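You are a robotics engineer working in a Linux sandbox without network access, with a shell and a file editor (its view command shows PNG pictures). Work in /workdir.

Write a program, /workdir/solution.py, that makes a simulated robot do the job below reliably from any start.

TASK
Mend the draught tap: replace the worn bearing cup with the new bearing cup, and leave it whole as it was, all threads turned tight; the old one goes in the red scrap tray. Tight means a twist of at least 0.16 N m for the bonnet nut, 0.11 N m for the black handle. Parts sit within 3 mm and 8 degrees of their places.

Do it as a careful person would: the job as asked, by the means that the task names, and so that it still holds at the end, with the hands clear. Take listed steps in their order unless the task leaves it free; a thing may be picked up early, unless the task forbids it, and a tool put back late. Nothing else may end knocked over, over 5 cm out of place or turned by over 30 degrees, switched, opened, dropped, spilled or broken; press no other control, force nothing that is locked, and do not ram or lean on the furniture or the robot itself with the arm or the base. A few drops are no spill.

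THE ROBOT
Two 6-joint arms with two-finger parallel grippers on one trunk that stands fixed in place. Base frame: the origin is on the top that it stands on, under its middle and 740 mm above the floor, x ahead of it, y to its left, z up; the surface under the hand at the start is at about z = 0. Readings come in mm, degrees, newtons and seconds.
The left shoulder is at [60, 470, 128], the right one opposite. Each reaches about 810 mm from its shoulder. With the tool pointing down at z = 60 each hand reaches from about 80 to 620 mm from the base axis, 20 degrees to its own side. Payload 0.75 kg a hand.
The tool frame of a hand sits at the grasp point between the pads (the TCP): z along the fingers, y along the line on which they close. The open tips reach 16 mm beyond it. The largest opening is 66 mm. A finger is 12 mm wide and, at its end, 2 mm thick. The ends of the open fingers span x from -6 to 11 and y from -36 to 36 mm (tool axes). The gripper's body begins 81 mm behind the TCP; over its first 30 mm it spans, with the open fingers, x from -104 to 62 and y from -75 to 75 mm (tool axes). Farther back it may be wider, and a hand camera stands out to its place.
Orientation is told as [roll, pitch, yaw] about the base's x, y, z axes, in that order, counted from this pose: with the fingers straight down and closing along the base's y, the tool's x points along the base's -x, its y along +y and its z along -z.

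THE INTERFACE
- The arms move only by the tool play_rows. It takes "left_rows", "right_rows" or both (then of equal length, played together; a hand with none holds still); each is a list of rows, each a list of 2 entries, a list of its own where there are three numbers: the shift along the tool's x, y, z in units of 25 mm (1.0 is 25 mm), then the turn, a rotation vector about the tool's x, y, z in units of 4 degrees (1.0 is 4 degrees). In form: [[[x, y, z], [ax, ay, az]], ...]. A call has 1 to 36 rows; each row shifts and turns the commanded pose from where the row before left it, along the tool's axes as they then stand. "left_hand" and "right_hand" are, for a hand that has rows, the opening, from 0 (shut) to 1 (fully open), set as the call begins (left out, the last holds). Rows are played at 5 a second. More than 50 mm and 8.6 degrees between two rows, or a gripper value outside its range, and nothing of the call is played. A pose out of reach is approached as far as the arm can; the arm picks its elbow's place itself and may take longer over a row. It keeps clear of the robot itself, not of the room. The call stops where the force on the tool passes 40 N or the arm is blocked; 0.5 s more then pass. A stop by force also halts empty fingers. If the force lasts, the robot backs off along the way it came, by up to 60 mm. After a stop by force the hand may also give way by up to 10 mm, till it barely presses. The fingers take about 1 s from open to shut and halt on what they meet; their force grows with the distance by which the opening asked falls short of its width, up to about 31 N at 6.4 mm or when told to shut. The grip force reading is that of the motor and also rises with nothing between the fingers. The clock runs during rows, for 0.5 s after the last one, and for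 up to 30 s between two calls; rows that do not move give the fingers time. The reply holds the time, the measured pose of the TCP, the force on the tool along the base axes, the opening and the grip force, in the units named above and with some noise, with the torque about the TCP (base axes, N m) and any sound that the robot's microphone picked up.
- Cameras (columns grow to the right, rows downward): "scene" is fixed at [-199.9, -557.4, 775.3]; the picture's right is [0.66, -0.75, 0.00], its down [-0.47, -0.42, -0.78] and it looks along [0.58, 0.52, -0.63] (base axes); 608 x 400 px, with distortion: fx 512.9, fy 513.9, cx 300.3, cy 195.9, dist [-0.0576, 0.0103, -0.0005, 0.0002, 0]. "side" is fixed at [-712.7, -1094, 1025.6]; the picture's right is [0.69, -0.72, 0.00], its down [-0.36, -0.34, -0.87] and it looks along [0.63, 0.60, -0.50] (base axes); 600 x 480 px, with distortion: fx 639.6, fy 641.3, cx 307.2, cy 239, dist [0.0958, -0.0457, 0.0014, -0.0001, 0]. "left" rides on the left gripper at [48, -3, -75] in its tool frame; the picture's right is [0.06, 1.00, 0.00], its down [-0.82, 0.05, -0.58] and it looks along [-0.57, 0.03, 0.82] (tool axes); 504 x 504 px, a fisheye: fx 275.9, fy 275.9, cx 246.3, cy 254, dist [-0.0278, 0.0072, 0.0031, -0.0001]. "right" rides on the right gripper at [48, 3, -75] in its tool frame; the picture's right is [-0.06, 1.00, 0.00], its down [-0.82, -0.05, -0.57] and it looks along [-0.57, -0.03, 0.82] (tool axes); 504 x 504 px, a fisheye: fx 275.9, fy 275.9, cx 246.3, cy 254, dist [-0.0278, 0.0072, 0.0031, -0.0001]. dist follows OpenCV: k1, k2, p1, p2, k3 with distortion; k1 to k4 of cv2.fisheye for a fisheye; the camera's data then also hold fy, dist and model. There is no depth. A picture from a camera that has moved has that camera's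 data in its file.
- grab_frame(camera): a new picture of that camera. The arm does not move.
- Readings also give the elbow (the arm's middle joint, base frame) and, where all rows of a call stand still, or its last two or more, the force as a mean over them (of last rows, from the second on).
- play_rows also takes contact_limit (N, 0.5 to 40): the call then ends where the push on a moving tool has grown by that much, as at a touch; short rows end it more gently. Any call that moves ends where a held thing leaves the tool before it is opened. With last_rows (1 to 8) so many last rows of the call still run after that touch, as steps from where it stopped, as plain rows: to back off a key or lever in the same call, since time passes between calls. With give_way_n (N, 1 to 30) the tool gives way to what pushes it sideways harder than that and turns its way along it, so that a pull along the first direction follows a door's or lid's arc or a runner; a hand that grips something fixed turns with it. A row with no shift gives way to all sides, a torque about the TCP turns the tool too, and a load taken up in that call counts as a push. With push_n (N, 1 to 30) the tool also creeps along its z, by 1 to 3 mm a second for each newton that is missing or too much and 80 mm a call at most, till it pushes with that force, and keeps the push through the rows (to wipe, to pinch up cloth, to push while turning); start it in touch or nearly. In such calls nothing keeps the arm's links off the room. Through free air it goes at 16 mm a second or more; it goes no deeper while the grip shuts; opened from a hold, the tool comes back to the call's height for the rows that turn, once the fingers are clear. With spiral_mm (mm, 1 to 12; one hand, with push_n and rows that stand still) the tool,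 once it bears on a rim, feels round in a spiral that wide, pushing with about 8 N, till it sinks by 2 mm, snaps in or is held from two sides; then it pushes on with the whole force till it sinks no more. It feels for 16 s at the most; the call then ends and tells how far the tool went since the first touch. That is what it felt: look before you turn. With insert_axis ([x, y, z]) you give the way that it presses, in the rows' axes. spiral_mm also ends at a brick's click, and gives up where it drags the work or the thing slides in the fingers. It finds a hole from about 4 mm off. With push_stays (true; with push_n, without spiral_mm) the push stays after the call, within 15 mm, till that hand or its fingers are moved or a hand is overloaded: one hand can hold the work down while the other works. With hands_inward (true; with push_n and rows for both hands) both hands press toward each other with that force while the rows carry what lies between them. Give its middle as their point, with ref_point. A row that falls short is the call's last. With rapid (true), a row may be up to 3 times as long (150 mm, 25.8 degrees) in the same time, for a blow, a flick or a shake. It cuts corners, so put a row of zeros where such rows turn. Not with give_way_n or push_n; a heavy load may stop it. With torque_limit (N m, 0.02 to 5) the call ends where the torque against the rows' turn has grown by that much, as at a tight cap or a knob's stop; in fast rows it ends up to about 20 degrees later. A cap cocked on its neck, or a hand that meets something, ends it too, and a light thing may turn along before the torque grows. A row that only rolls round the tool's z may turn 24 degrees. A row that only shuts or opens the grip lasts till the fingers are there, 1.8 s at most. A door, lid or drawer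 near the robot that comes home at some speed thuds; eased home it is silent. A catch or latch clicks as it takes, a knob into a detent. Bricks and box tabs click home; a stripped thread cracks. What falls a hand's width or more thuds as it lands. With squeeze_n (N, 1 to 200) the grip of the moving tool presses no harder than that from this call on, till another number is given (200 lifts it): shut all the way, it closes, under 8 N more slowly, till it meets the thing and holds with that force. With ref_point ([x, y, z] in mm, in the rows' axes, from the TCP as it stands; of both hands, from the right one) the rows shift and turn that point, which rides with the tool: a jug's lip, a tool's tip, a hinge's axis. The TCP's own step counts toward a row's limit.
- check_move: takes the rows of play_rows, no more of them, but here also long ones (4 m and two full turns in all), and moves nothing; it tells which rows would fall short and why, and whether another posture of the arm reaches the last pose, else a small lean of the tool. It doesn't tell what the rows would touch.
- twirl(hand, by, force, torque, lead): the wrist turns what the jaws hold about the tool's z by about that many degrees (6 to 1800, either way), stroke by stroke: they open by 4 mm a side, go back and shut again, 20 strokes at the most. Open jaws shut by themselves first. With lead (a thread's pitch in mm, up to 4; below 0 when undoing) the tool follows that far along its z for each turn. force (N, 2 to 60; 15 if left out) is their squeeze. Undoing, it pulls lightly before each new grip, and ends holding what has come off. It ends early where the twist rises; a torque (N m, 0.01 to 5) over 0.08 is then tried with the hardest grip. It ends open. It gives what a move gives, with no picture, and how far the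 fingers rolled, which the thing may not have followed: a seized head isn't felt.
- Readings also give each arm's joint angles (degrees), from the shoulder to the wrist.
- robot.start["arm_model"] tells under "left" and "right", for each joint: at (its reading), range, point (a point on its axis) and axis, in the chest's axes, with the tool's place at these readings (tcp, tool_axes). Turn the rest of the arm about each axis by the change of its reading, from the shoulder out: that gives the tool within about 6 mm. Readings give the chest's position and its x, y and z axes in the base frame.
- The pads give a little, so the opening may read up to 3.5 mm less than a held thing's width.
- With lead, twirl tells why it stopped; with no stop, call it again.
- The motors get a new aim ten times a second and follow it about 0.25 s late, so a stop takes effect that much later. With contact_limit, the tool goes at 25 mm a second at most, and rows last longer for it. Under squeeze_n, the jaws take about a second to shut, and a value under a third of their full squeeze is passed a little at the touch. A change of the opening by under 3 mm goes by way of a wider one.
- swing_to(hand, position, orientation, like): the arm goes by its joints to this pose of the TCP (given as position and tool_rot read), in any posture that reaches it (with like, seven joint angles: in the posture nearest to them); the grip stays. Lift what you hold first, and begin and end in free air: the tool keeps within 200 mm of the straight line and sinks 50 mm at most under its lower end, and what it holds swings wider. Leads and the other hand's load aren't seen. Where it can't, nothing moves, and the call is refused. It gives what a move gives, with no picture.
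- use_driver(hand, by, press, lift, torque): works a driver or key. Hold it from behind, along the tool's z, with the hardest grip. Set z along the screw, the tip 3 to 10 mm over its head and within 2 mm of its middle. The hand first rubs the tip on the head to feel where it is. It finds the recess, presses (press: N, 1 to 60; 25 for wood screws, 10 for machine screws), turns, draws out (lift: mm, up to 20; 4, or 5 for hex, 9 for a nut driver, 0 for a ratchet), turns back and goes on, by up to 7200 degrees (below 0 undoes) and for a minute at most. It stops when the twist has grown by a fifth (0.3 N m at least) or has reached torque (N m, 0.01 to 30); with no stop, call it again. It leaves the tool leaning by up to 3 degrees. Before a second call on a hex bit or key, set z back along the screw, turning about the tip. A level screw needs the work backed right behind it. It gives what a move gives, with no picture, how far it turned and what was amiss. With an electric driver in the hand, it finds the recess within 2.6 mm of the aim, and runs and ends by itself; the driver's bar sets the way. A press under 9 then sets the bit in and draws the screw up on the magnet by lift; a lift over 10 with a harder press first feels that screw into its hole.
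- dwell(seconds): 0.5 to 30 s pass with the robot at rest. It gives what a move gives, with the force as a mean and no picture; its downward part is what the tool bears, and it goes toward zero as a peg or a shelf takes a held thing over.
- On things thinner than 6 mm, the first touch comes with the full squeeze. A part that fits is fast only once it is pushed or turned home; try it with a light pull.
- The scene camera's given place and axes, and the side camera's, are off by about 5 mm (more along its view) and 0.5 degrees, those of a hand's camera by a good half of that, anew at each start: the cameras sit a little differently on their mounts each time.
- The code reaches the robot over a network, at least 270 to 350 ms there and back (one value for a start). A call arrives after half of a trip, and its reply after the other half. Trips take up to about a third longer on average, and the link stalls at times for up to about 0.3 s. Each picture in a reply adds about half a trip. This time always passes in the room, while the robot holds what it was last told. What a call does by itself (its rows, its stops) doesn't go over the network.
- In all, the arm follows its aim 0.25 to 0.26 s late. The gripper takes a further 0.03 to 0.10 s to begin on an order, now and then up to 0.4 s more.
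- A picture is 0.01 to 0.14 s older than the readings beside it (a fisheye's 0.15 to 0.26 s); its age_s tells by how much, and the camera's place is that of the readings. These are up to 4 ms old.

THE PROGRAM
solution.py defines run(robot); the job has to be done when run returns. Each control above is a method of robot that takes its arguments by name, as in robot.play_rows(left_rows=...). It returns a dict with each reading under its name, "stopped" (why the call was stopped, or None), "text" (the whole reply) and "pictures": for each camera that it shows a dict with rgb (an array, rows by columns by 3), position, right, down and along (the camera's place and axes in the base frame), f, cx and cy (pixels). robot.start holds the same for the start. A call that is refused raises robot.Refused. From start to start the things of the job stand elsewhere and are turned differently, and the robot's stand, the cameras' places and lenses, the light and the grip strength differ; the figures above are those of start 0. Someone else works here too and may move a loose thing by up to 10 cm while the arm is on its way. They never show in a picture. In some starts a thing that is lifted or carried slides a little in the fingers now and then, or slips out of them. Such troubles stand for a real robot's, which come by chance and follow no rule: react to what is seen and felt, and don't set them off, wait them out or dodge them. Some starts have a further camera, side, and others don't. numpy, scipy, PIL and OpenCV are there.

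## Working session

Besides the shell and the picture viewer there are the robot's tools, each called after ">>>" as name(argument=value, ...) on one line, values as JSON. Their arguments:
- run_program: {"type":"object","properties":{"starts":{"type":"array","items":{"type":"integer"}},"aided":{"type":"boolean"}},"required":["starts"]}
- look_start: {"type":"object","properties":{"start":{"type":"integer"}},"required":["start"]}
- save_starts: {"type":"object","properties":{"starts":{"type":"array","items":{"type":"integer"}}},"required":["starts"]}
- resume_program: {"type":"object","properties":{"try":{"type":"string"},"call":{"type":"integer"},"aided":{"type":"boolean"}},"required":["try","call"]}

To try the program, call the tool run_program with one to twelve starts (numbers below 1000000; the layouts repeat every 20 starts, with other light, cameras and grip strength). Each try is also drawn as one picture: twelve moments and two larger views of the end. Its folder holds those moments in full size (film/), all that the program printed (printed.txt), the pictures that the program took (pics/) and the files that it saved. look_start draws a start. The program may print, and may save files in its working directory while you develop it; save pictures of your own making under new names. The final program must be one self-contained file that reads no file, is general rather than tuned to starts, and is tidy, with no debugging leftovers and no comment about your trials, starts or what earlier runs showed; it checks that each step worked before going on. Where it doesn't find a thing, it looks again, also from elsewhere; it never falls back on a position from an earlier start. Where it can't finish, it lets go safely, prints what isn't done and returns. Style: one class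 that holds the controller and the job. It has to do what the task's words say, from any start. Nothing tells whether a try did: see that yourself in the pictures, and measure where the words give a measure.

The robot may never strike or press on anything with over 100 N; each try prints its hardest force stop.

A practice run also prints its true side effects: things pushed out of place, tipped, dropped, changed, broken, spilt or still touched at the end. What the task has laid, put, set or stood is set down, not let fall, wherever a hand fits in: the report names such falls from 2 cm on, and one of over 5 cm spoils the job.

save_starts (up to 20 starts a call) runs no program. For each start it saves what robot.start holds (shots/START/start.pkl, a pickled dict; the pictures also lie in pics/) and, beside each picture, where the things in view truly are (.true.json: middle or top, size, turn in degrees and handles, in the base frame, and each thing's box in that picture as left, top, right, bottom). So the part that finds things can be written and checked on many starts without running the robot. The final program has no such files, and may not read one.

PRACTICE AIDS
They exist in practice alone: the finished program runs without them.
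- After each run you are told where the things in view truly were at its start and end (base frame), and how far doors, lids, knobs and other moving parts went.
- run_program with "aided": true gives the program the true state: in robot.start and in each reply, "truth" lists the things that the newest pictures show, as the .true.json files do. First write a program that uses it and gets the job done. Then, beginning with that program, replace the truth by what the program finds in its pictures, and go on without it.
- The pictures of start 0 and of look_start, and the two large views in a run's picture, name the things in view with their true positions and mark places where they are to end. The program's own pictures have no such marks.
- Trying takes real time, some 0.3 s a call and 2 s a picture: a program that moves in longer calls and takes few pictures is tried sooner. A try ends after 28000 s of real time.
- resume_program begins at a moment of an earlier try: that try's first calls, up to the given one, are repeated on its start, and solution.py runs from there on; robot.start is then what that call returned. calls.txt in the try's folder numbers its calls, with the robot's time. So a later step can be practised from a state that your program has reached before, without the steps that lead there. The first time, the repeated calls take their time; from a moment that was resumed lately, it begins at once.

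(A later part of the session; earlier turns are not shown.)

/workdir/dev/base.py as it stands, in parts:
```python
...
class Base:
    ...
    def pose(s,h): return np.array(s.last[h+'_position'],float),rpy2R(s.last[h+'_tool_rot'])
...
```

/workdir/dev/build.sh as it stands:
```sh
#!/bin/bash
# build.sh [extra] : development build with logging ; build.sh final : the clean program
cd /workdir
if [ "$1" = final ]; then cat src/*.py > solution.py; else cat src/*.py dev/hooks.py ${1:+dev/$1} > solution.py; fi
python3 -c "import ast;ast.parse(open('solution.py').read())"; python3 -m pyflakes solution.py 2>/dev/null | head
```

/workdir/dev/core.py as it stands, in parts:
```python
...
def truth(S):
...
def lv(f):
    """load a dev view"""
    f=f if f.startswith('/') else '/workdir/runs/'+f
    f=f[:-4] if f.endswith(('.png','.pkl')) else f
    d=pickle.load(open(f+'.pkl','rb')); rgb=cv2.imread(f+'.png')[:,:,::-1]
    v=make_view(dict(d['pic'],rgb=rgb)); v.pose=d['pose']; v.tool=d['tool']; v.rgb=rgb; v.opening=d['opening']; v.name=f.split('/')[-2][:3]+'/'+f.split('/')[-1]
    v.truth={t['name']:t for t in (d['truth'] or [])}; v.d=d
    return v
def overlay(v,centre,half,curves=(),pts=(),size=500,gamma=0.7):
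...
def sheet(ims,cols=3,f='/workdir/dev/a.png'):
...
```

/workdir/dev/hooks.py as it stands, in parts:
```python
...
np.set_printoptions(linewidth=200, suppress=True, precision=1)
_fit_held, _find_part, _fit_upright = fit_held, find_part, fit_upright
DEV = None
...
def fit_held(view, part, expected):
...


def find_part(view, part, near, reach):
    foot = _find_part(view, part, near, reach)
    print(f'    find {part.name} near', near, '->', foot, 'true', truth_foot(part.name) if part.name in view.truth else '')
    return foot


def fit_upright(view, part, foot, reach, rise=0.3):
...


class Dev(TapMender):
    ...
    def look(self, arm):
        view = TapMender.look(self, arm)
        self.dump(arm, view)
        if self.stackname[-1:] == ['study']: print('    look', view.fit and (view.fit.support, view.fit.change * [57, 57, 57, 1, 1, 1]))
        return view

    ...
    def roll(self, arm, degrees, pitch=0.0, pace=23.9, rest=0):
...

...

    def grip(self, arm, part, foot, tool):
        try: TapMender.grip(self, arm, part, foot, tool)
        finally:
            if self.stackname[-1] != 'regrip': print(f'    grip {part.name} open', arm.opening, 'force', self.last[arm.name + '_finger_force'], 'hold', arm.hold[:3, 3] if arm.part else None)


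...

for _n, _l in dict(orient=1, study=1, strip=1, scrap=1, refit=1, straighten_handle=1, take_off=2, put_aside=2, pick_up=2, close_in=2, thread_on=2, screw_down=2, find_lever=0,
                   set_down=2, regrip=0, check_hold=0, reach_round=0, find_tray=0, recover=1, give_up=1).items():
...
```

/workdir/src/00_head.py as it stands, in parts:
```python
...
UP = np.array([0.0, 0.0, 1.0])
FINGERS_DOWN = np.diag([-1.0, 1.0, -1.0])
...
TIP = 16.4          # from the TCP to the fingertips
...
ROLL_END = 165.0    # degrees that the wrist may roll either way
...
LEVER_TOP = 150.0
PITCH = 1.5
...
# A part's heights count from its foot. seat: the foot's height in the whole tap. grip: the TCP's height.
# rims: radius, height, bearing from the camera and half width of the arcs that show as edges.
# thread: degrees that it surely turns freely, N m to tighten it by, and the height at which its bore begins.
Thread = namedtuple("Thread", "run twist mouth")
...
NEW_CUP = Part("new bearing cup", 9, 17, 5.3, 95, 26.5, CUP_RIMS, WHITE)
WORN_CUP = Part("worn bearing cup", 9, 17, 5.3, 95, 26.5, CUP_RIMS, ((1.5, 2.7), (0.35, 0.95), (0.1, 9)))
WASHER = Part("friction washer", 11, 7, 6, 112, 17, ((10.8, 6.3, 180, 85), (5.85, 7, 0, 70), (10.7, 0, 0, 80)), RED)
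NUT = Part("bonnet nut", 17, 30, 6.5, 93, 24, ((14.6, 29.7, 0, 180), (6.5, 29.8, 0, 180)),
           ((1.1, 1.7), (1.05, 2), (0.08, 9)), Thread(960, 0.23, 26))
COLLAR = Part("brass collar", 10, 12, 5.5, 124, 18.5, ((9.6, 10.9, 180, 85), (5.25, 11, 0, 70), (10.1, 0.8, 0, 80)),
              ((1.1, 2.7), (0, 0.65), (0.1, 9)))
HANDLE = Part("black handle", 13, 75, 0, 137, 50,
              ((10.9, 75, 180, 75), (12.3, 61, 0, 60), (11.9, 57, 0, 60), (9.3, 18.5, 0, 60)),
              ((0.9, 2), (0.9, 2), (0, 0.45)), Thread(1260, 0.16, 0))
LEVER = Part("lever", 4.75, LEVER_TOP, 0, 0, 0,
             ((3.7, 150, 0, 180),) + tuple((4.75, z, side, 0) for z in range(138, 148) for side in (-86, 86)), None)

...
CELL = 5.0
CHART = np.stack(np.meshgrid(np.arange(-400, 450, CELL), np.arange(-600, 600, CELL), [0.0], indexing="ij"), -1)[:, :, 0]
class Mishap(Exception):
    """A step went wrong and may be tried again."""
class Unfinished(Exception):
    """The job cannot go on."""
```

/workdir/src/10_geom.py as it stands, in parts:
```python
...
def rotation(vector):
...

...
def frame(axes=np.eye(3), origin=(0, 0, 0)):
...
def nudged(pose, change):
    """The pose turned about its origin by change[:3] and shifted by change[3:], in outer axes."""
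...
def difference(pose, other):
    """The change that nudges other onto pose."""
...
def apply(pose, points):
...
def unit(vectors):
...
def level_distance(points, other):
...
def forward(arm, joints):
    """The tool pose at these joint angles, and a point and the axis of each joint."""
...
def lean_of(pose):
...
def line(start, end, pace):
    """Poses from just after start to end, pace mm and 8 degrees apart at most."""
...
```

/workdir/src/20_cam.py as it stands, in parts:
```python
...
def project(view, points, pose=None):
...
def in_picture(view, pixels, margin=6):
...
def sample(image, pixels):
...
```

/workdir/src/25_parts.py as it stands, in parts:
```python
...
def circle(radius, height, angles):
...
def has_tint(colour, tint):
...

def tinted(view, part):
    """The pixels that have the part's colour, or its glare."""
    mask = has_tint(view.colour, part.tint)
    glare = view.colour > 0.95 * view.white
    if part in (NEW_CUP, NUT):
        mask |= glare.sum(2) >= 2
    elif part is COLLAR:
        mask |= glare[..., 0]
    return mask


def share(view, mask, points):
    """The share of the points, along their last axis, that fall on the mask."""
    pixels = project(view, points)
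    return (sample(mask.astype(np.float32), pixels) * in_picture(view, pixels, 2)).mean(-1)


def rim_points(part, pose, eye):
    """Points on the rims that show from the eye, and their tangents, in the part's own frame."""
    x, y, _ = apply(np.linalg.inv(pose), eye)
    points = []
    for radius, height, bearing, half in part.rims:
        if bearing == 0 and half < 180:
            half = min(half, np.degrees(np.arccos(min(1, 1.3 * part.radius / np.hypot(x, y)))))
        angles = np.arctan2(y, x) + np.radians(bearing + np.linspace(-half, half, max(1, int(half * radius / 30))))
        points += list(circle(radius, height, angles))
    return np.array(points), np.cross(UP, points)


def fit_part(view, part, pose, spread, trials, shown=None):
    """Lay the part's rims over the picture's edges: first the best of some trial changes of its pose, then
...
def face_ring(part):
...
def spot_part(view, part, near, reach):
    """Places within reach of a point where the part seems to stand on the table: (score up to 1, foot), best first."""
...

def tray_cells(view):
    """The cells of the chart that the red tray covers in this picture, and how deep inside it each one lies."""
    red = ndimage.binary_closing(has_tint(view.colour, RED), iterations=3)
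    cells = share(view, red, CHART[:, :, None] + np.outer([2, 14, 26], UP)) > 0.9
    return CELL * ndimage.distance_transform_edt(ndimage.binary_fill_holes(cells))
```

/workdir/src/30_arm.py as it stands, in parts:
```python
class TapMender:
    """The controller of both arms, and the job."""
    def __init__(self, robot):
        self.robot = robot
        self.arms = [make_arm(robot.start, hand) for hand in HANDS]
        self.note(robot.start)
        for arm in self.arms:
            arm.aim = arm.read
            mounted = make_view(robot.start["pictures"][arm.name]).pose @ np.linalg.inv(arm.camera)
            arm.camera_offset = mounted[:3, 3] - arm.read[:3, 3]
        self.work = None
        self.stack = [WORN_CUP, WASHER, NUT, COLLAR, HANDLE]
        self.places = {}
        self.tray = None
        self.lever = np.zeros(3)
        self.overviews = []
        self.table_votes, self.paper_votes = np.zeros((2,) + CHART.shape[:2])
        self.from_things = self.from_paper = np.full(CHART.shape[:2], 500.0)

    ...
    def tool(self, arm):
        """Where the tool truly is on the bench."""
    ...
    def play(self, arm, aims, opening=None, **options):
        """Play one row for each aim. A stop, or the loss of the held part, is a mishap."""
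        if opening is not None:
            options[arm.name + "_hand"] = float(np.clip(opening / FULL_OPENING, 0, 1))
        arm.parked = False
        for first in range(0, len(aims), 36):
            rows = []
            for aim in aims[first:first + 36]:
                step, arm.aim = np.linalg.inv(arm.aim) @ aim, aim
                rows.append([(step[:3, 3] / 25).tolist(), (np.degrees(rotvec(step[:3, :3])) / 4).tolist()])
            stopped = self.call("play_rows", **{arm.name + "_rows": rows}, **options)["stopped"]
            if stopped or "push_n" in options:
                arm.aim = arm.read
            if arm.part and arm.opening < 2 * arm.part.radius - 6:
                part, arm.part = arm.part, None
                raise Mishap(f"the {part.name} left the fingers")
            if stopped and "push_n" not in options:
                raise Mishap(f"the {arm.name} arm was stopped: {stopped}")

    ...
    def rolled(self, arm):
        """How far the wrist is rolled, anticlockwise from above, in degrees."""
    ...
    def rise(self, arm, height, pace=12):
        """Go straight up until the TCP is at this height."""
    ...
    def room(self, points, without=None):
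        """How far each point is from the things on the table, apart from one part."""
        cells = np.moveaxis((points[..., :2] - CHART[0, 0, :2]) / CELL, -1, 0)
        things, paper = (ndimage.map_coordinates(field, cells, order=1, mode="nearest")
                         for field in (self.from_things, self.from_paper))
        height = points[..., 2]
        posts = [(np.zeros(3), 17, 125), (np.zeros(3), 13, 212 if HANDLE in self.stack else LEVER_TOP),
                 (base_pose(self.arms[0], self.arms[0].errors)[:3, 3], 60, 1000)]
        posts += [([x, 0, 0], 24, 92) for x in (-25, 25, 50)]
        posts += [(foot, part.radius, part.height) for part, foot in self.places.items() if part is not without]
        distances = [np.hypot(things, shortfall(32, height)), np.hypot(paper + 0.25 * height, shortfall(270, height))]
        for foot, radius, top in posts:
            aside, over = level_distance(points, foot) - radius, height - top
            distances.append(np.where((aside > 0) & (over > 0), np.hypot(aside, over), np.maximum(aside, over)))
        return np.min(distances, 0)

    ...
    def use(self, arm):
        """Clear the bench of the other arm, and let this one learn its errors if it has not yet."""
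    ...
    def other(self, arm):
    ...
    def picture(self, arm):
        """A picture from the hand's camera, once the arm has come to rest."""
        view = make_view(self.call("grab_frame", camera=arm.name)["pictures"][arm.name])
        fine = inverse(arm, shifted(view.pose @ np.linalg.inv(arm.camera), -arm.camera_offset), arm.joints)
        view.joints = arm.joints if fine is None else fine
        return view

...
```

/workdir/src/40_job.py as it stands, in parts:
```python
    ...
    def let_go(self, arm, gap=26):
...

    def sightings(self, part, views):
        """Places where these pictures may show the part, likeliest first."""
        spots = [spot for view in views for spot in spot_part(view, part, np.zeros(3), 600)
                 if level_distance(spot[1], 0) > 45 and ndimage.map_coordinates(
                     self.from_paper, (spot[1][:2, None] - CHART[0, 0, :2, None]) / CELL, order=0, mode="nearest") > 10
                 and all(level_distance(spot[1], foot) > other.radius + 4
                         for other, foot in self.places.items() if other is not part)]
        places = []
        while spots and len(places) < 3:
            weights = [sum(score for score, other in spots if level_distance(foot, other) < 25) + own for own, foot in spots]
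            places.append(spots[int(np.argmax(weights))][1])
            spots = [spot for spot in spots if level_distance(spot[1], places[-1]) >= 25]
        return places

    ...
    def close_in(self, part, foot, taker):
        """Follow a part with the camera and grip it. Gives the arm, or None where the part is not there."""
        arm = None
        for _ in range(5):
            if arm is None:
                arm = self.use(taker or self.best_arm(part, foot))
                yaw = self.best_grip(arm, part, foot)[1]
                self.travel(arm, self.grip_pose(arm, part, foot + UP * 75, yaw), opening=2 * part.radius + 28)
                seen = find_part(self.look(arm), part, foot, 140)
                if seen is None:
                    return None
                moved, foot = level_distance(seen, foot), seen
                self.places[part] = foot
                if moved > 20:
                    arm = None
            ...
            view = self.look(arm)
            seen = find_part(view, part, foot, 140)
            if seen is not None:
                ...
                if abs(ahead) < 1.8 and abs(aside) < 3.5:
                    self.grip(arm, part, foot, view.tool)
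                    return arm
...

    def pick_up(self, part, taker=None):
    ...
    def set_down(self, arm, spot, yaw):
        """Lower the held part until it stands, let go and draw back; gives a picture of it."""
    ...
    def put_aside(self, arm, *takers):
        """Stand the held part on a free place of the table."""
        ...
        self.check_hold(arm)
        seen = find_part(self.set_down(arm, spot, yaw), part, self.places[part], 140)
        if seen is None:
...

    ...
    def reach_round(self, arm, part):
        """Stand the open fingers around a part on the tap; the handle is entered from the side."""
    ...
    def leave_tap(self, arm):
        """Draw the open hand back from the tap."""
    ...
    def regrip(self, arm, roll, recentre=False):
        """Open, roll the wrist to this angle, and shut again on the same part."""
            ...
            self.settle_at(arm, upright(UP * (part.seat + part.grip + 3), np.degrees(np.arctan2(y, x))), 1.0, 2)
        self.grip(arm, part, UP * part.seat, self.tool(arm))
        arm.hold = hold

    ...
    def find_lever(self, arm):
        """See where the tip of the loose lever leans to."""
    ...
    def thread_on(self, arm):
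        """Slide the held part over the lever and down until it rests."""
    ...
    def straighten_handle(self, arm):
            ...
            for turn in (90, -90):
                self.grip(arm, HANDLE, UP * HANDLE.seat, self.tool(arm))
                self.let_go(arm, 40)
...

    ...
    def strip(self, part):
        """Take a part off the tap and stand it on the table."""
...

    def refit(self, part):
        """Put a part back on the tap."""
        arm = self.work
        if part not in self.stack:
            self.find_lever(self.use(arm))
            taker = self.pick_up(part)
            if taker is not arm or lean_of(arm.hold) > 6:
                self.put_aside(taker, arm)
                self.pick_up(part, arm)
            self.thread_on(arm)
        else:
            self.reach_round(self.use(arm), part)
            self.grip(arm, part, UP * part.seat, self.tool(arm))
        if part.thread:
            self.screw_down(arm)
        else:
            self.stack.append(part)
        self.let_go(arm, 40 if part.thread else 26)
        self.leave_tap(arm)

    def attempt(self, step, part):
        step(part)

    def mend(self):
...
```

```bash
cd /workdir/dev; ls ../runs/019_start0/*.png ../runs/019_start5/*.png | xargs -n1 basename | tr '\n' ' '; cat >> core.py <<'E'
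PARTS={p.name:p for p in (NEW_CUP,WORN_CUP,WASHER,NUT,COLLAR,HANDLE)}
def tfoot(v,name):
    t=v.truth.get(name)
    return None if t is None else np.r_[np.array(t['centre'][:2])-v.d['origin'],t['foot_top_z'][0]]
def views(pat): return [lv(f) for f in sorted(glob.glob('/workdir/runs/'+pat+'.pkl'))]
E
sed -i "s|v.name=f.split('/')\[-2\]\[:3\]+'/'|v.name=f.split('/')[-2].replace('_start','s')+'/'|" core.py
cat > q7.py <<'E'
from core import *
ims=[]
for v in views('019*/v*set_down'):
    n=list(v.d['places'])[-1]; P=PARTS[n]; c=tfoot(v,n)
    foot,sup=fit_upright(v,P,v.d['places'][n],6)
    print(v.name,n,c,foot,sup,share(v,tinted(v,P),foot+face_ring(P)),[(round(s,2),f) for s,f in spot_part(v,P,c,140)])
    print(np.round(sample(v.colour,project(v,foot+face_ring(P)))[::3],2).tolist())
    pts,_=rim_points(P,frame(origin=foot),v.pose[:3,3])
    ims.append(overlay(v,[252,252],252,size=450))
    ims.append(overlay(v,project(v,foot+UP*P.height*.6),30 if P.radius<12 else 60,[project(v,pts+foot)],size=450))
for v in views('019*/v*check_hold'):
    P=PARTS[v.d['part']]; h,sup=fit_held(v,P,v.d['hold']); W=v.tool@h
    pts,_=rim_points(P,W,v.pose[:3,3])
    ims.append(overlay(v,project(v,apply(W,UP*P.height*.6)),40 if P.radius<12 else 100,[project(v,apply(W,pts))],size=450))
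sheet(ims,3)
E
python3 q7.py
```

```text
chart.png film.png v003_l_orient.png v005_l_orient.png v007_l_orient.png v010_r_orient.png v012_r_orient.png v014_r_orient.png v017_l_study.png v019_l_study.png v021_l_study.png v023_l_study.png v025_l_study.png v027_l_study.png v030_l_reach_round.png v057_l_check_hold.png v069_l_set_down.png v071_l_reach_round.png v080_l_check_hold.png v093_l_set_down.png chart.png film.png v003_l_orient.png v005_l_orient.png v007_l_orient.png v010_r_orient.png v012_r_orient.png v014_r_orient.png v016_r_study.png v018_r_study.png v020_r_study.png v022_r_study.png v024_r_study.png v026_r_study.png v029_r_reach_round.png v058_r_check_hold.png v071_r_set_down.png 019s0/v069_l_set_down black handle [-104.  106.    0.] [-104.25  107.62   -0.1 ] 0.782608695652174 0.64285713 [(np.float32(0.9), array([-106.,  112.,    0.])), (np.float32(0.72), array([-121.33,   72.67,    0.  ])), (np.float32(0.62), array([-67., 128.,   0.])), (np.float32(0.52), array([-140.67,   34.  ,    0.  ]))]
[[0.5099999904632568, 0.4000000059604645, 0.4699999988079071], [0.4099999964237213, 0.33000001311302185, 0.3799999952316284], [0.47999998927116394, 0.3799999952316284, 0.4300000071525574], [0.6299999952316284, 0.5, 0.5699999928474426], [0.5799999833106995, 0.46000000834465027, 0.5199999809265137]]
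019s0/v093_l_set_down brass collar [-144.   43.    0.] [-145.17   42.03   -0.12] 0.9682539682539683 0.5 [(np.float32(0.59), array([-146.,   40.,    0.]))]
[[2.0199999809265137, 1.399999976158142, 0.7200000286102295], [2.059999942779541, 1.6399999856948853, 1.7100000381469727], [2.0399999618530273, 1.649999976158142, 1.409999966621399], [1.850000023841858, 1.2100000381469727, 0.5400000214576721], [1.9600000381469727, 1.2999999523162842, 0.5899999737739563]]
019s5/v071_r_set_down black handle [-127. -169.    0.] [-127.7  -170.45   -0.18] 0.6413043478260869 0.35714287 [(np.float32(0.72), array([ -84., -166.,    0.])), (np.float32(0.61), array([-162., -146.,    0.])), (np.float32(0.53), array([-229.,  -99.,    0.])), (np.float32(0.49), array([-134., -188.,    0.]))]
[[0.5899999737739563, 0.4399999976158142, 0.5199999809265137], [0.6800000071525574, 0.5199999809265137, 0.6100000143051147], [0.8199999928474426, 0.6200000047683716, 0.7300000190734863], [0.6299999952316284, 0.49000000953674316, 0.5699999928474426], [0.5299999713897705, 0.4000000059604645, 0.4699999988079071]]
```

View /workdir/dev/a.png

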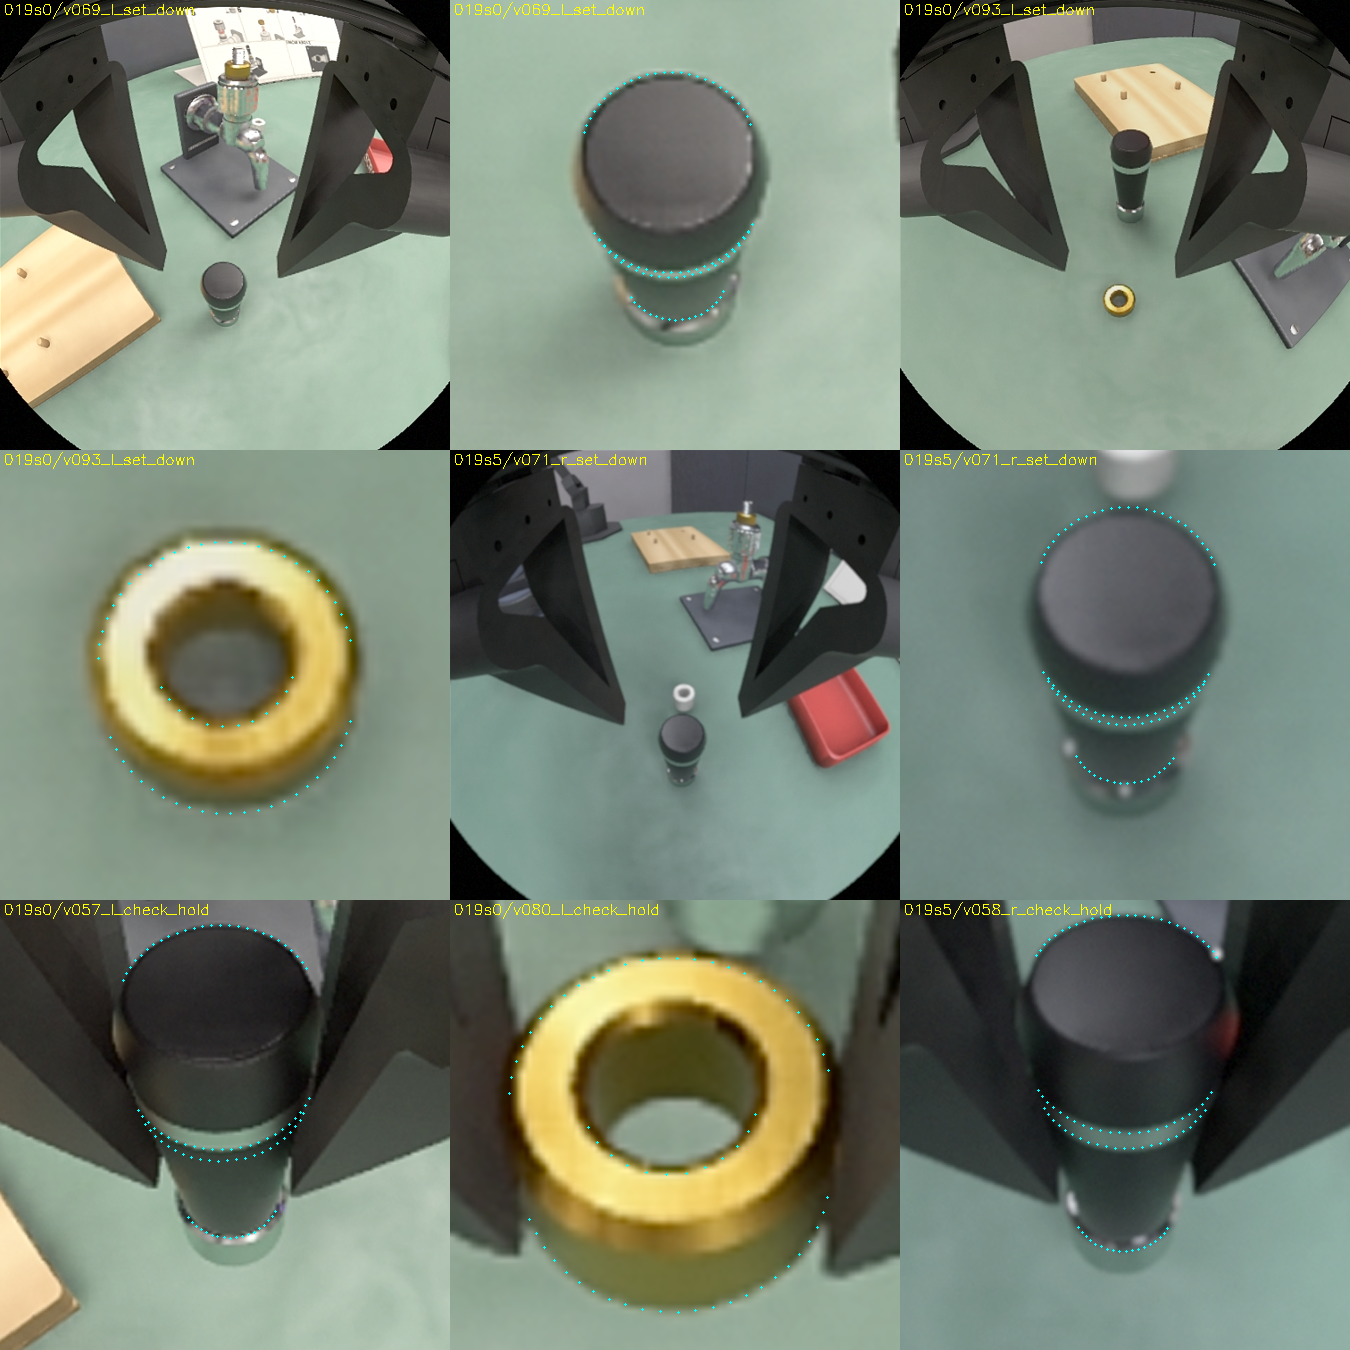

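```bash
cd /workdir/dev; cat > q8.py <<'E'
from core import *
# near-side meridian: unwrap picture onto the vertical plane through the axis facing the camera
ims=[]
for f,c in (('019_start0/v093_l_set_down',None),('019_start0/v021_l_study',[0,0,137]),('019_start0/v025_l_study',[0,0,137]),('019_start0/v030_l_reach_round',[0,0,137])):
    v=lv(f); c=np.array(c if c else [-104.2,107.3,0],float)
    d=unit((c-v.pose[:3,3])*[1,1,0]); s=np.cross(d,UP)
    print(f,v.pose[:3,3]-c)
    u,z=np.meshgrid(np.arange(-20,20,0.1),np.arange(100,-15,-0.1))
    im=sample(v.rgb.astype(np.float32),project(v,c+u[...,None]*s+z[...,None]*UP))
    im=np.ascontiguousarray((255*(im/255)**0.6).astype(np.uint8))
    for zz in range(-10,100,5):
        y=int((100-zz)*10); cv2.line(im,(0,y),(25,y),(255,255,0),1); cv2.putText(im,str(zz),(28,y+4),0,0.4,(255,255,0),1)
    for uu in (-13,-9,0,9,13): cv2.line(im,(200+uu*10,0),(200+uu*10,1150),(0,255,255),1)
    ims.append(im)
sheet(ims,4)
E
python3 q8.py
```

```text
019_start0/v093_l_set_down [ -56.27 -103.76  163.64]
019_start0/v021_l_study [-201.37   28.41   91.32]
019_start0/v025_l_study [  9.53 206.14  78.32]
019_start0/v030_l_reach_round [ -2.82  49.35 125.24]
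```

View /workdir/dev/a.png

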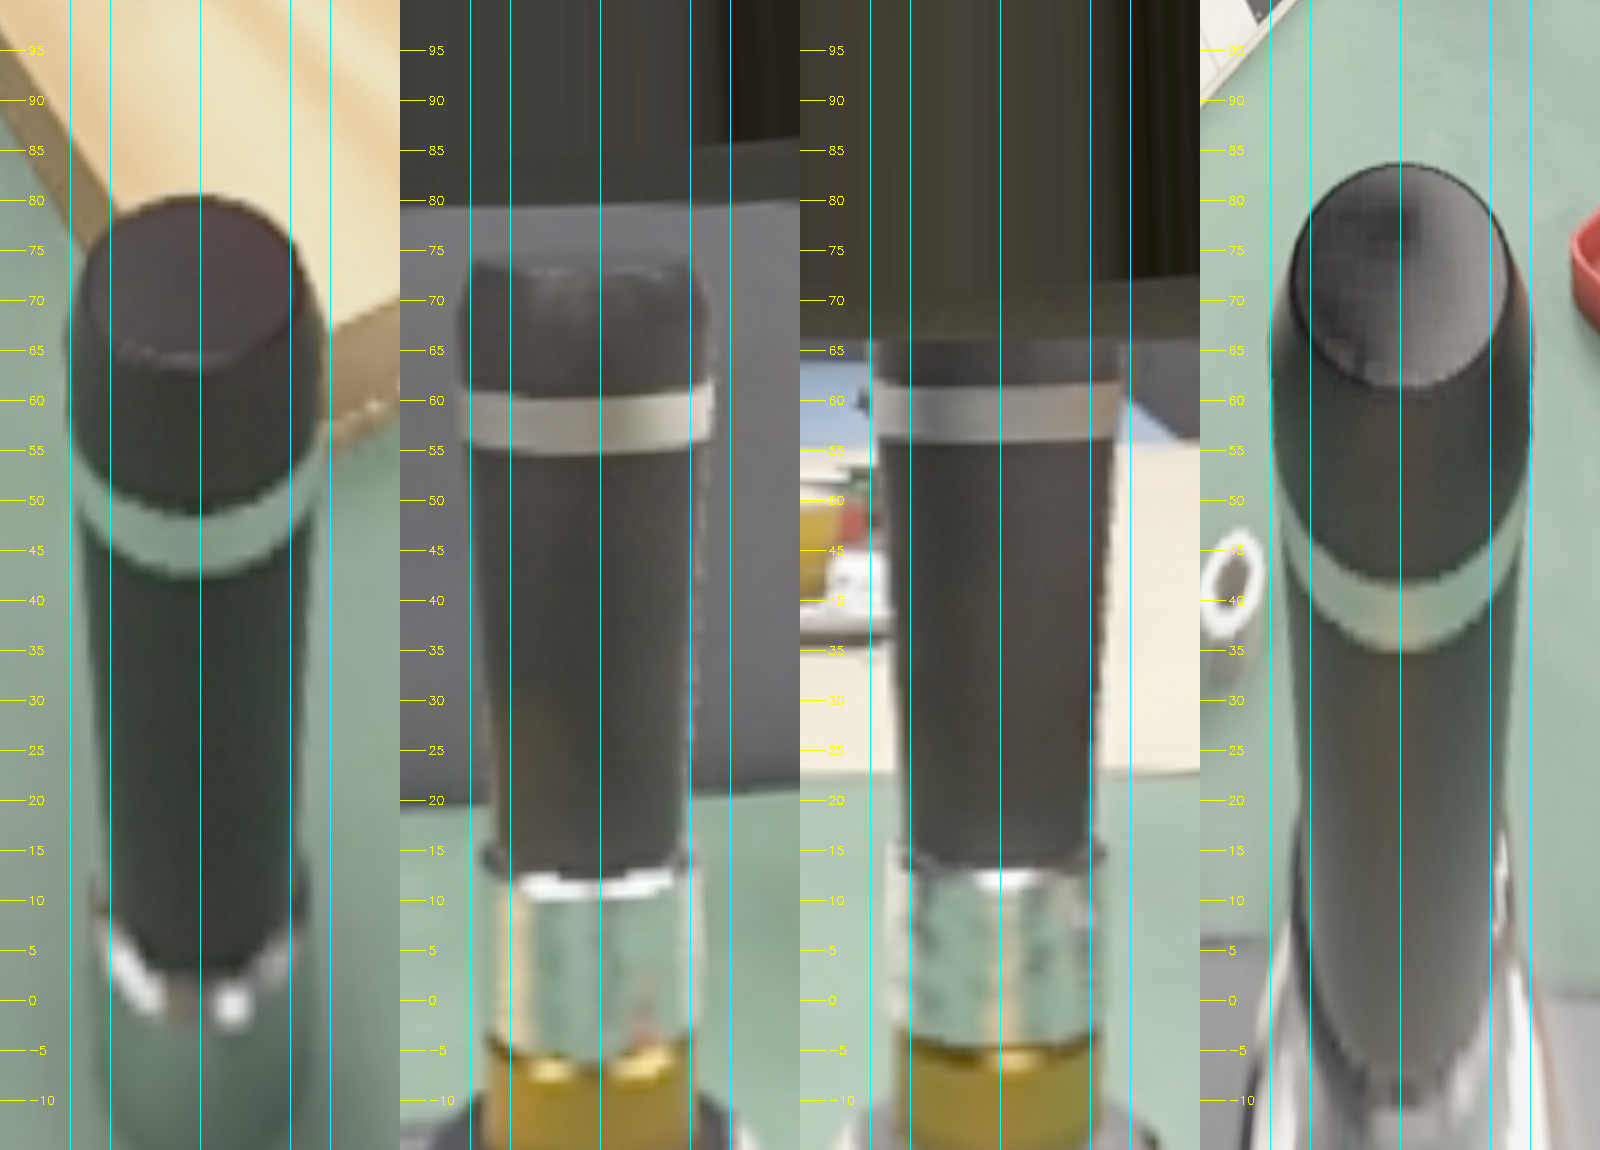

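```bash
cd /workdir; cat > dev/ed.py <<'E'
import glob
def rep(old,new,count=1):
    hits=[f for f in sorted(glob.glob('/workdir/src/*.py')) if old in open(f).read()]
    assert len(hits)==1,(hits,old)
    s=open(hits[0]).read(); assert count==0 or s.count(old)==count,(s.count(old),old)
    open(hits[0],'w').write(s.replace(old,new))
def redef(name,new,indent=''):
    """replace a whole def (with its body) by new text"""
    import re
    pat=re.compile(r'^'+indent+r'def '+name+r'\(.*?(?=^\n*'+indent+r'(?:def |class |# ---)|^\n*def |\Z)',re.S|re.M)
    hits=[f for f in sorted(glob.glob('/workdir/src/*.py')) if pat.search(open(f).read())]
    assert len(hits)==1,(hits,name)
    s=open(hits[0]).read(); m=pat.search(s)
    open(hits[0],'w').write(s[:m.start()]+(new.strip('\n')+'\n' if new.strip() else '')+(s[m.end():] if new.strip() else s[m.end():].lstrip('\n')))
def meth(name,new): redef(name,new,'    ')
E
cd dev; python3 - <<'E'
from ed import *
rep('''              ((1.1, 2.7), (0, 0.65), (0.1, 9)))''','''              ((1.1, 2.7), (0, 0.85), (0.1, 9)))''')
rep('''              ((10.9, 75, 180, 75), (12.3, 61, 0, 60), (11.9, 57, 0, 60), (9.3, 18.5, 0, 60)),
              ((0.9, 2), (0.9, 2), (0, 0.45)), Thread(1260, 0.16, 0))''','''              ((10.8, 75, 180, 75), (12.4, 62.3, 0, 60), (12.1, 56.9, 0, 60), (9.2, 15.7, 0, 70))
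              + tuple((8.1 + 0.07 * z, z, 90, 0) for z in range(22, 44, 4)),
              ((1.1, 2), (1.0, 2), (0, 1)), Thread(1260, 0.16, 0))''')
rep('''tuple((4.75, z, side, 0) for z in range(138, 148) for side in (-86, 86))''','''tuple((4.75, z, 90, 0) for z in range(138, 148))''')
rep('''# rims: radius, height, bearing from the camera and half width of the arcs that show as edges.''','''# rims: radius, height, bearing from the camera and half width of the arcs that show as edges; width 0 is both flanks.''')
redef('tinted','''
def tinted(view, part):
    """The pixels that have the part's colour, or its glare."""
    glare = (view.colour > 0.88 * view.white).sum(2) >= 2
    return has_tint(view.colour, part.tint) | (glare & (part in (NEW_CUP, NUT, COLLAR)))


def unhidden(view, points):
    """Which points the fingers do not hide."""
    eye, local = (apply(np.linalg.inv(view.tool), p) for p in (view.pose[:3, 3], points))
    clear = True
    for face in (11, -4):
        way = (face - eye[0]) / np.minimum(local[..., 0] - eye[0], -1e-6)
        hit = eye + way[..., None] * (local - eye)
        clear &= (way > 1) | (np.abs(hit[..., 1]) < view.opening / 2 - 1) | (hit[..., 2] > TIP + 1)
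    return clear
''')
redef('share','''
def share(view, mask, points):
    """The share of the points, along their last axis, that are seen to fall on the mask."""
    pixels = project(view, points)
    return (sample(mask.astype(np.float32), pixels) * in_picture(view, pixels, 2) * unhidden(view, points)).mean(-1)
''')
redef('rim_points','''
def rim_points(part, pose, eye):
    """Points on the rims that show from the eye, and their tangents, in the part's own frame."""
    x, y, _ = apply(np.linalg.inv(pose), eye)
    points = []
    for radius, height, bearing, half in part.rims:
        flank = np.degrees(np.arccos(min(1, radius / np.hypot(x, y))))
        if bearing == 0 and half < 180:
            half = max(1, min(half, flank - 5))
        angles = bearing + np.linspace(-half, half, int(half * radius / 30)) if half else np.array([-flank, flank])
        points += list(circle(radius, height, np.arctan2(y, x) + np.radians(angles)))
    return np.array(points), np.cross(UP, points)
''')
redef('find_part','''
def confirm_part(view, part, guesses):
    """The foot of the part where a close picture shows it standing on the table near one of some guesses, or None."""
    mask, best = tinted(view, part), (0.42, None)
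    for guess in guesses:
        foot, support = fit_upright(view, part, guess * [1, 1, 0], 6)
        if support > best[0] and share(view, mask, foot + face_ring(part)) > 0.4:
            best = (support, foot)
    return best[1]
''')
rep("        view.joints = arm.joints if fine is None else fine\n","        view.joints, view.opening = arm.joints if fine is None else fine, arm.opening\n")
rep("self.stack = [WORN_CUP, WASHER, NUT, COLLAR, HANDLE]","self.stack = {WORN_CUP, WASHER, NUT, COLLAR, HANDLE}")
meth('sightings','''
    def spots(self, view, part, near, reach):
        """What spot_part gives, less what lies on the tap, the leaflet or another part."""
        others = [(foot, other.radius + 4) for other, foot in self.places.items() if other is not part]
        return [(score, foot) for score, foot in spot_part(view, part, near, reach)
                if on_chart(self.from_paper, foot) > 10
                and all(level_distance(foot, other) > gap for other, gap in others + [(np.zeros(3), 45)])]

    def find_part(self, view, part, near):
        return confirm_part(view, part, [near] + [foot for _, foot in self.spots(view, part, near, 140)])

    def sightings(self, part, views):
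        """Places where these pictures may show the part, likeliest first."""
        spots, places = [spot for view in views for spot in self.spots(view, part, np.zeros(3), 600)], []
        while spots and len(places) < 3:
            weights = [own + sum(score for score, other in spots if level_distance(foot, other) < 25) for own, foot in spots]
            places.append(spots[int(np.argmax(weights))][1])
            spots = [spot for spot in spots if level_distance(spot[1], places[-1]) >= 25]
        return places
''')
rep('''        cells = np.moveaxis((points[..., :2] - CHART[0, 0, :2]) / CELL, -1, 0)
        things, paper = (ndimage.map_coordinates(field, cells, order=1, mode="nearest")
                         for field in (self.from_things, self.from_paper))
        height = points[..., 2]
''','''        things, paper, height = on_chart(self.from_things, points), on_chart(self.from_paper, points), points[..., 2]
''')
rep('''def tray_cells(view):''','''def on_chart(field, points):
    """The values of a field over the chart under some points."""
    return sample(field, (np.atleast_2d(points)[..., 1::-1] - CHART[0, 0, 1::-1]) / CELL).reshape(np.shape(points)[:-1])


def tray_cells(view):''')
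rep("find_part(self.look(arm), part, foot, 140)","self.find_part(self.look(arm), part, foot)")
rep("seen = find_part(view, part, foot, 140)","seen = self.find_part(view, part, foot)")
rep("find_part(self.set_down(arm, spot, yaw), part, self.places[part], 140)","self.find_part(self.set_down(arm, spot, yaw), part, self.places[part])")
meth('grip','''
    def grip(self, arm, part, foot, view=None):
        """Shut the fingers on a part whose foot stands here, as a picture just taken shows it or else by the arm's
        model, and check that they hold it."""
        error = np.zeros(6) if view is None else difference(view.tool, self.tool(arm))
        self.play(arm, [arm.aim], opening=0)
        if not -6 < arm.opening - 2 * part.radius < 2:
            raise Mishap(f"the fingers did not close on the {part.name}")
        tool = nudged(self.tool(arm), error)
        axis, middle = unit(UP @ tool[:3, :3] * [1, 0, 1]), foot + UP * min(part.grip, 0.6 * part.height)
        origin = apply(np.linalg.inv(tool), middle) * [1, 0, 1] - axis * (middle - foot)[2]
        arm.part, arm.hold = part, frame(np.transpose([np.cross([0, 1, 0], axis), [0, 1, 0], axis]), origin)
''')
rep("self.grip(arm, part, foot, view.tool)","self.grip(arm, part, foot, view)")
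rep("UP * part.seat, self.tool(arm))","UP * part.seat)",0)
rep("UP * HANDLE.seat, self.tool(arm))","UP * HANDLE.seat)")
rep("arm.opening < 2 * arm.part.radius - 6:","arm.opening < 2 * arm.part.radius - 7:")
meth('screw_down','''
    def start_thread(self, arm):
        """Turn the held part back about its own axis to seat its thread, then one stroke forward."""
        for degrees, pitch in ((ROLL_END - self.rolled(arm), 0), (-2 * ROLL_END, PITCH)):
            axis, pivot = (arm.aim @ arm.hold)[:3, 2:].T
            aims = []
            for angle in np.linspace(0, degrees, int(abs(degrees) / 8) + 2)[1:]:
                turn = rotation(axis * np.radians(angle))
                aims.append(frame(turn, pivot - turn @ pivot + axis * pitch * angle / 360) @ arm.aim)
            self.play(arm, aims)

    def tighten(self, arm, run):
        """Screw the held part down, briskly for so many degrees and then by feel, until its twist is reached."""
        part, turned, idle, twists = arm.part, 0, [], []
        self.regrip(arm, ROLL_END, True)
        while turned < part.thread.run + 1200:
            left = self.rolled(arm) + ROLL_END
            if left < 12:
                self.regrip(arm, ROLL_END)
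                twists = []
                continue
            step = 4 if twists and twists[-1] > 0.06 else np.clip(run - turned, 12, min(left, 165))
            self.roll(arm, -step, PITCH, 16, 3)
            turned += step
            twists.append(arm.twist - np.median(idle or [0.08]))
            if twists[-1] < 0.06:
                idle.append(arm.twist)
            if np.mean(twists[-2:]) > part.thread.twist or (len(twists) > 14 and min(twists[-14:]) > 0.06):
                if max(twists) < part.thread.twist - 0.06:
                    raise Mishap(f"the fingers slip on the {part.name} before it is tight")
                self.roll(arm, 12)
                return
        raise Mishap(f"the {part.name} does not get tight")
''')
meth('refit','''
    def refit(self, part):
        """Put a part back on the tap."""
        arm, run = self.work, 0
        if part in self.stack:
            self.reach_round(self.use(arm), part)
            self.grip(arm, part, UP * part.seat)
        else:
            self.find_lever(self.use(arm))
            taker = self.pick_up(part)
            if taker is not arm or lean_of(arm.hold) > 6:
                self.put_aside(taker, arm)
                self.pick_up(part, arm)
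            self.thread_on(arm)
            self.stack.add(part)
            if part.thread:
                self.start_thread(arm)
                run = part.thread.run - 2 * ROLL_END
        if part.thread:
            self.tighten(arm, run)
        self.let_go(arm, 40 if part.thread else 26)
        self.leave_tap(arm)
''')
meth('attempt','''
    def recover(self, part):
        """Bring the hands into the open, and find out whether the part is on the tap or on the table."""
        for arm in self.arms:
            if arm.parked:
                continue
            at_tap = level_distance(self.tool(arm)[:3, 3], 0) < 25
            if arm.part and arm.part not in self.stack:
                self.rise(arm, (LEVER_TOP + 18 if at_tap else 50) + arm.hold[2, 3])
                self.put_aside(arm)
            else:
                self.let_go(arm, 30)
                self.leave_tap(arm) if at_tap else self.rise(arm, 110)
        if part not in self.places:
            self.stack.add(part)
            self.reach_round(self.use(self.work), part)
            self.play(self.work, [self.work.aim], opening=0)
            found = self.work.opening > 2 * part.radius - 6
            self.let_go(self.work, 40)
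            self.leave_tap(self.work)
            if not found:
                self.stack.remove(part)
                self.overviews = []

    def attempt(self, step, part):
        """Do a step, and after a mishap recover and do it again."""
        trouble = None
        for _ in range(5):
            try:
                if trouble:
                    self.recover(part)
                return step(part)
            except Mishap as mishap:
                trouble = str(mishap)
                print(f"Trying again: {trouble}.")
        raise Unfinished(trouble)
''')
E
python3 - <<'E'
p='/workdir/dev/hooks.py'; s=open(p).read()
s=s.replace("_fit_held, _find_part, _fit_upright = fit_held, find_part, fit_upright","_fit_held, _confirm_part, _fit_upright = fit_held, confirm_part, fit_upright")
s=s.replace('''def find_part(view, part, near, reach):
    foot = _find_part(view, part, near, reach)
    print(f'    find {part.name} near', near,''','''def confirm_part(view, part, guesses):
    foot = _confirm_part(view, part, guesses)
    print(f'    find {part.name} near', guesses[0],''')
s=s.replace("def grip(self, arm, part, foot, tool):\n        try: TapMender.grip(self, arm, part, foot, tool)","def grip(self, arm, part, foot, view=None):\n        p0 = self.tool(arm)[:3, 3]\n        try: TapMender.grip(self, arm, part, foot, view)")
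s=s.replace("'hold', arm.hold[:3, 3] if arm.part else None)","'hold', arm.hold[:3, 3] if arm.part else None, 'crept', self.tool(arm)[:3, 3] - p0)")
s=s.replace("screw_down=2","tighten=2, start_thread=0")
s=s.replace("if self.stackname[-1:] == ['study']: print('    look', view.fit and (view.fit.support, view.fit.change * [57, 57, 57, 1, 1, 1]))","if self.stackname[-1:] == ['study']: print(view.fit and (view.fit.support, round(float(np.linalg.norm(view.fit.change[3:])), 1)), end=' ')")
open(p,'w').write(s)
E
cat > q7.py <<'E'
from core import *
import sys
ims=[]
for v in views(sys.argv[1]+'/v*set_down'):
    n=list(v.d['places'])[-1]; P=PARTS[n]; c=tfoot(v,n)
    foot,sup=fit_upright(v,P,v.d['places'][n],6)
    print(v.name,n,c,foot,sup,share(v,tinted(v,P),foot+face_ring(P)),[(round(float(s),2),f) for s,f in spot_part(v,P,c,140)])
for v in views(sys.argv[1]+'/v*check_hold'):
    P=PARTS[v.d['part']]; h,sup=fit_held(v,P,v.d['hold']); W=v.tool@h
    print(v.name,h[:3,3],sup,np.degrees(difference(h,frame(FINGERS_DOWN))[1]),apply(np.linalg.inv(v.tool),tfoot(v,P.name)))
    pts,_=rim_points(P,W,v.pose[:3,3])
    ims.append(overlay(v,project(v,apply(W,UP*P.height*.6)),40 if P.radius<12 else 100,[project(v,apply(W,pts))],size=450))
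sheet(ims,3)
E
python3 q7.py '019*'; ./build.sh
```

```text
019s0/v069_l_set_down black handle [-104.  106.    0.] [-104.36  107.6     0.15] 0.8055555555555556 1.0 [(1.0, array([-104.75,  108.  ,    0.  ])), (0.72, array([-14.67,  77.33,   0.  ])), (0.61, array([-69.,  24.,   0.])), (0.52, array([-54.,  46.,   0.]))]
019s0/v093_l_set_down brass collar [-144.   43.    0.] [-145.17   42.02   -0.11] 0.967741935483871 0.6720505 [(0.83, array([-146.,   40.,    0.])), (0.18, array([-52., 146.,   0.]))]
019s5/v071_r_set_down black handle [-127. -169.    0.] [-127.71 -170.93    0.16] 0.6944444444444444 1.0 [(1.0, array([-130.  , -174.67,    0.  ])), (1.0, array([-81.33, -58.67,   0.  ])), (0.59, array([-46.67, -64.67,   0.  ])), (0.35, array([ -83., -114.,    0.]))]
019s0/v057_l_check_hold [ 2.54  0.12 53.23] 0.7745098039215687 2.727883459374544 [-0.71 -0.66 53.16]
019s0/v080_l_check_hold [ 2.4   0.3  15.79] 0.9574468085106383 -1.6672194268563456 [ 1.29 -1.03 15.55]
019s5/v058_r_check_hold [ 0.6  -0.33 52.31] 0.8095238095238095 1.2260136717168773 [-0.84 -0.25 52.32]
```

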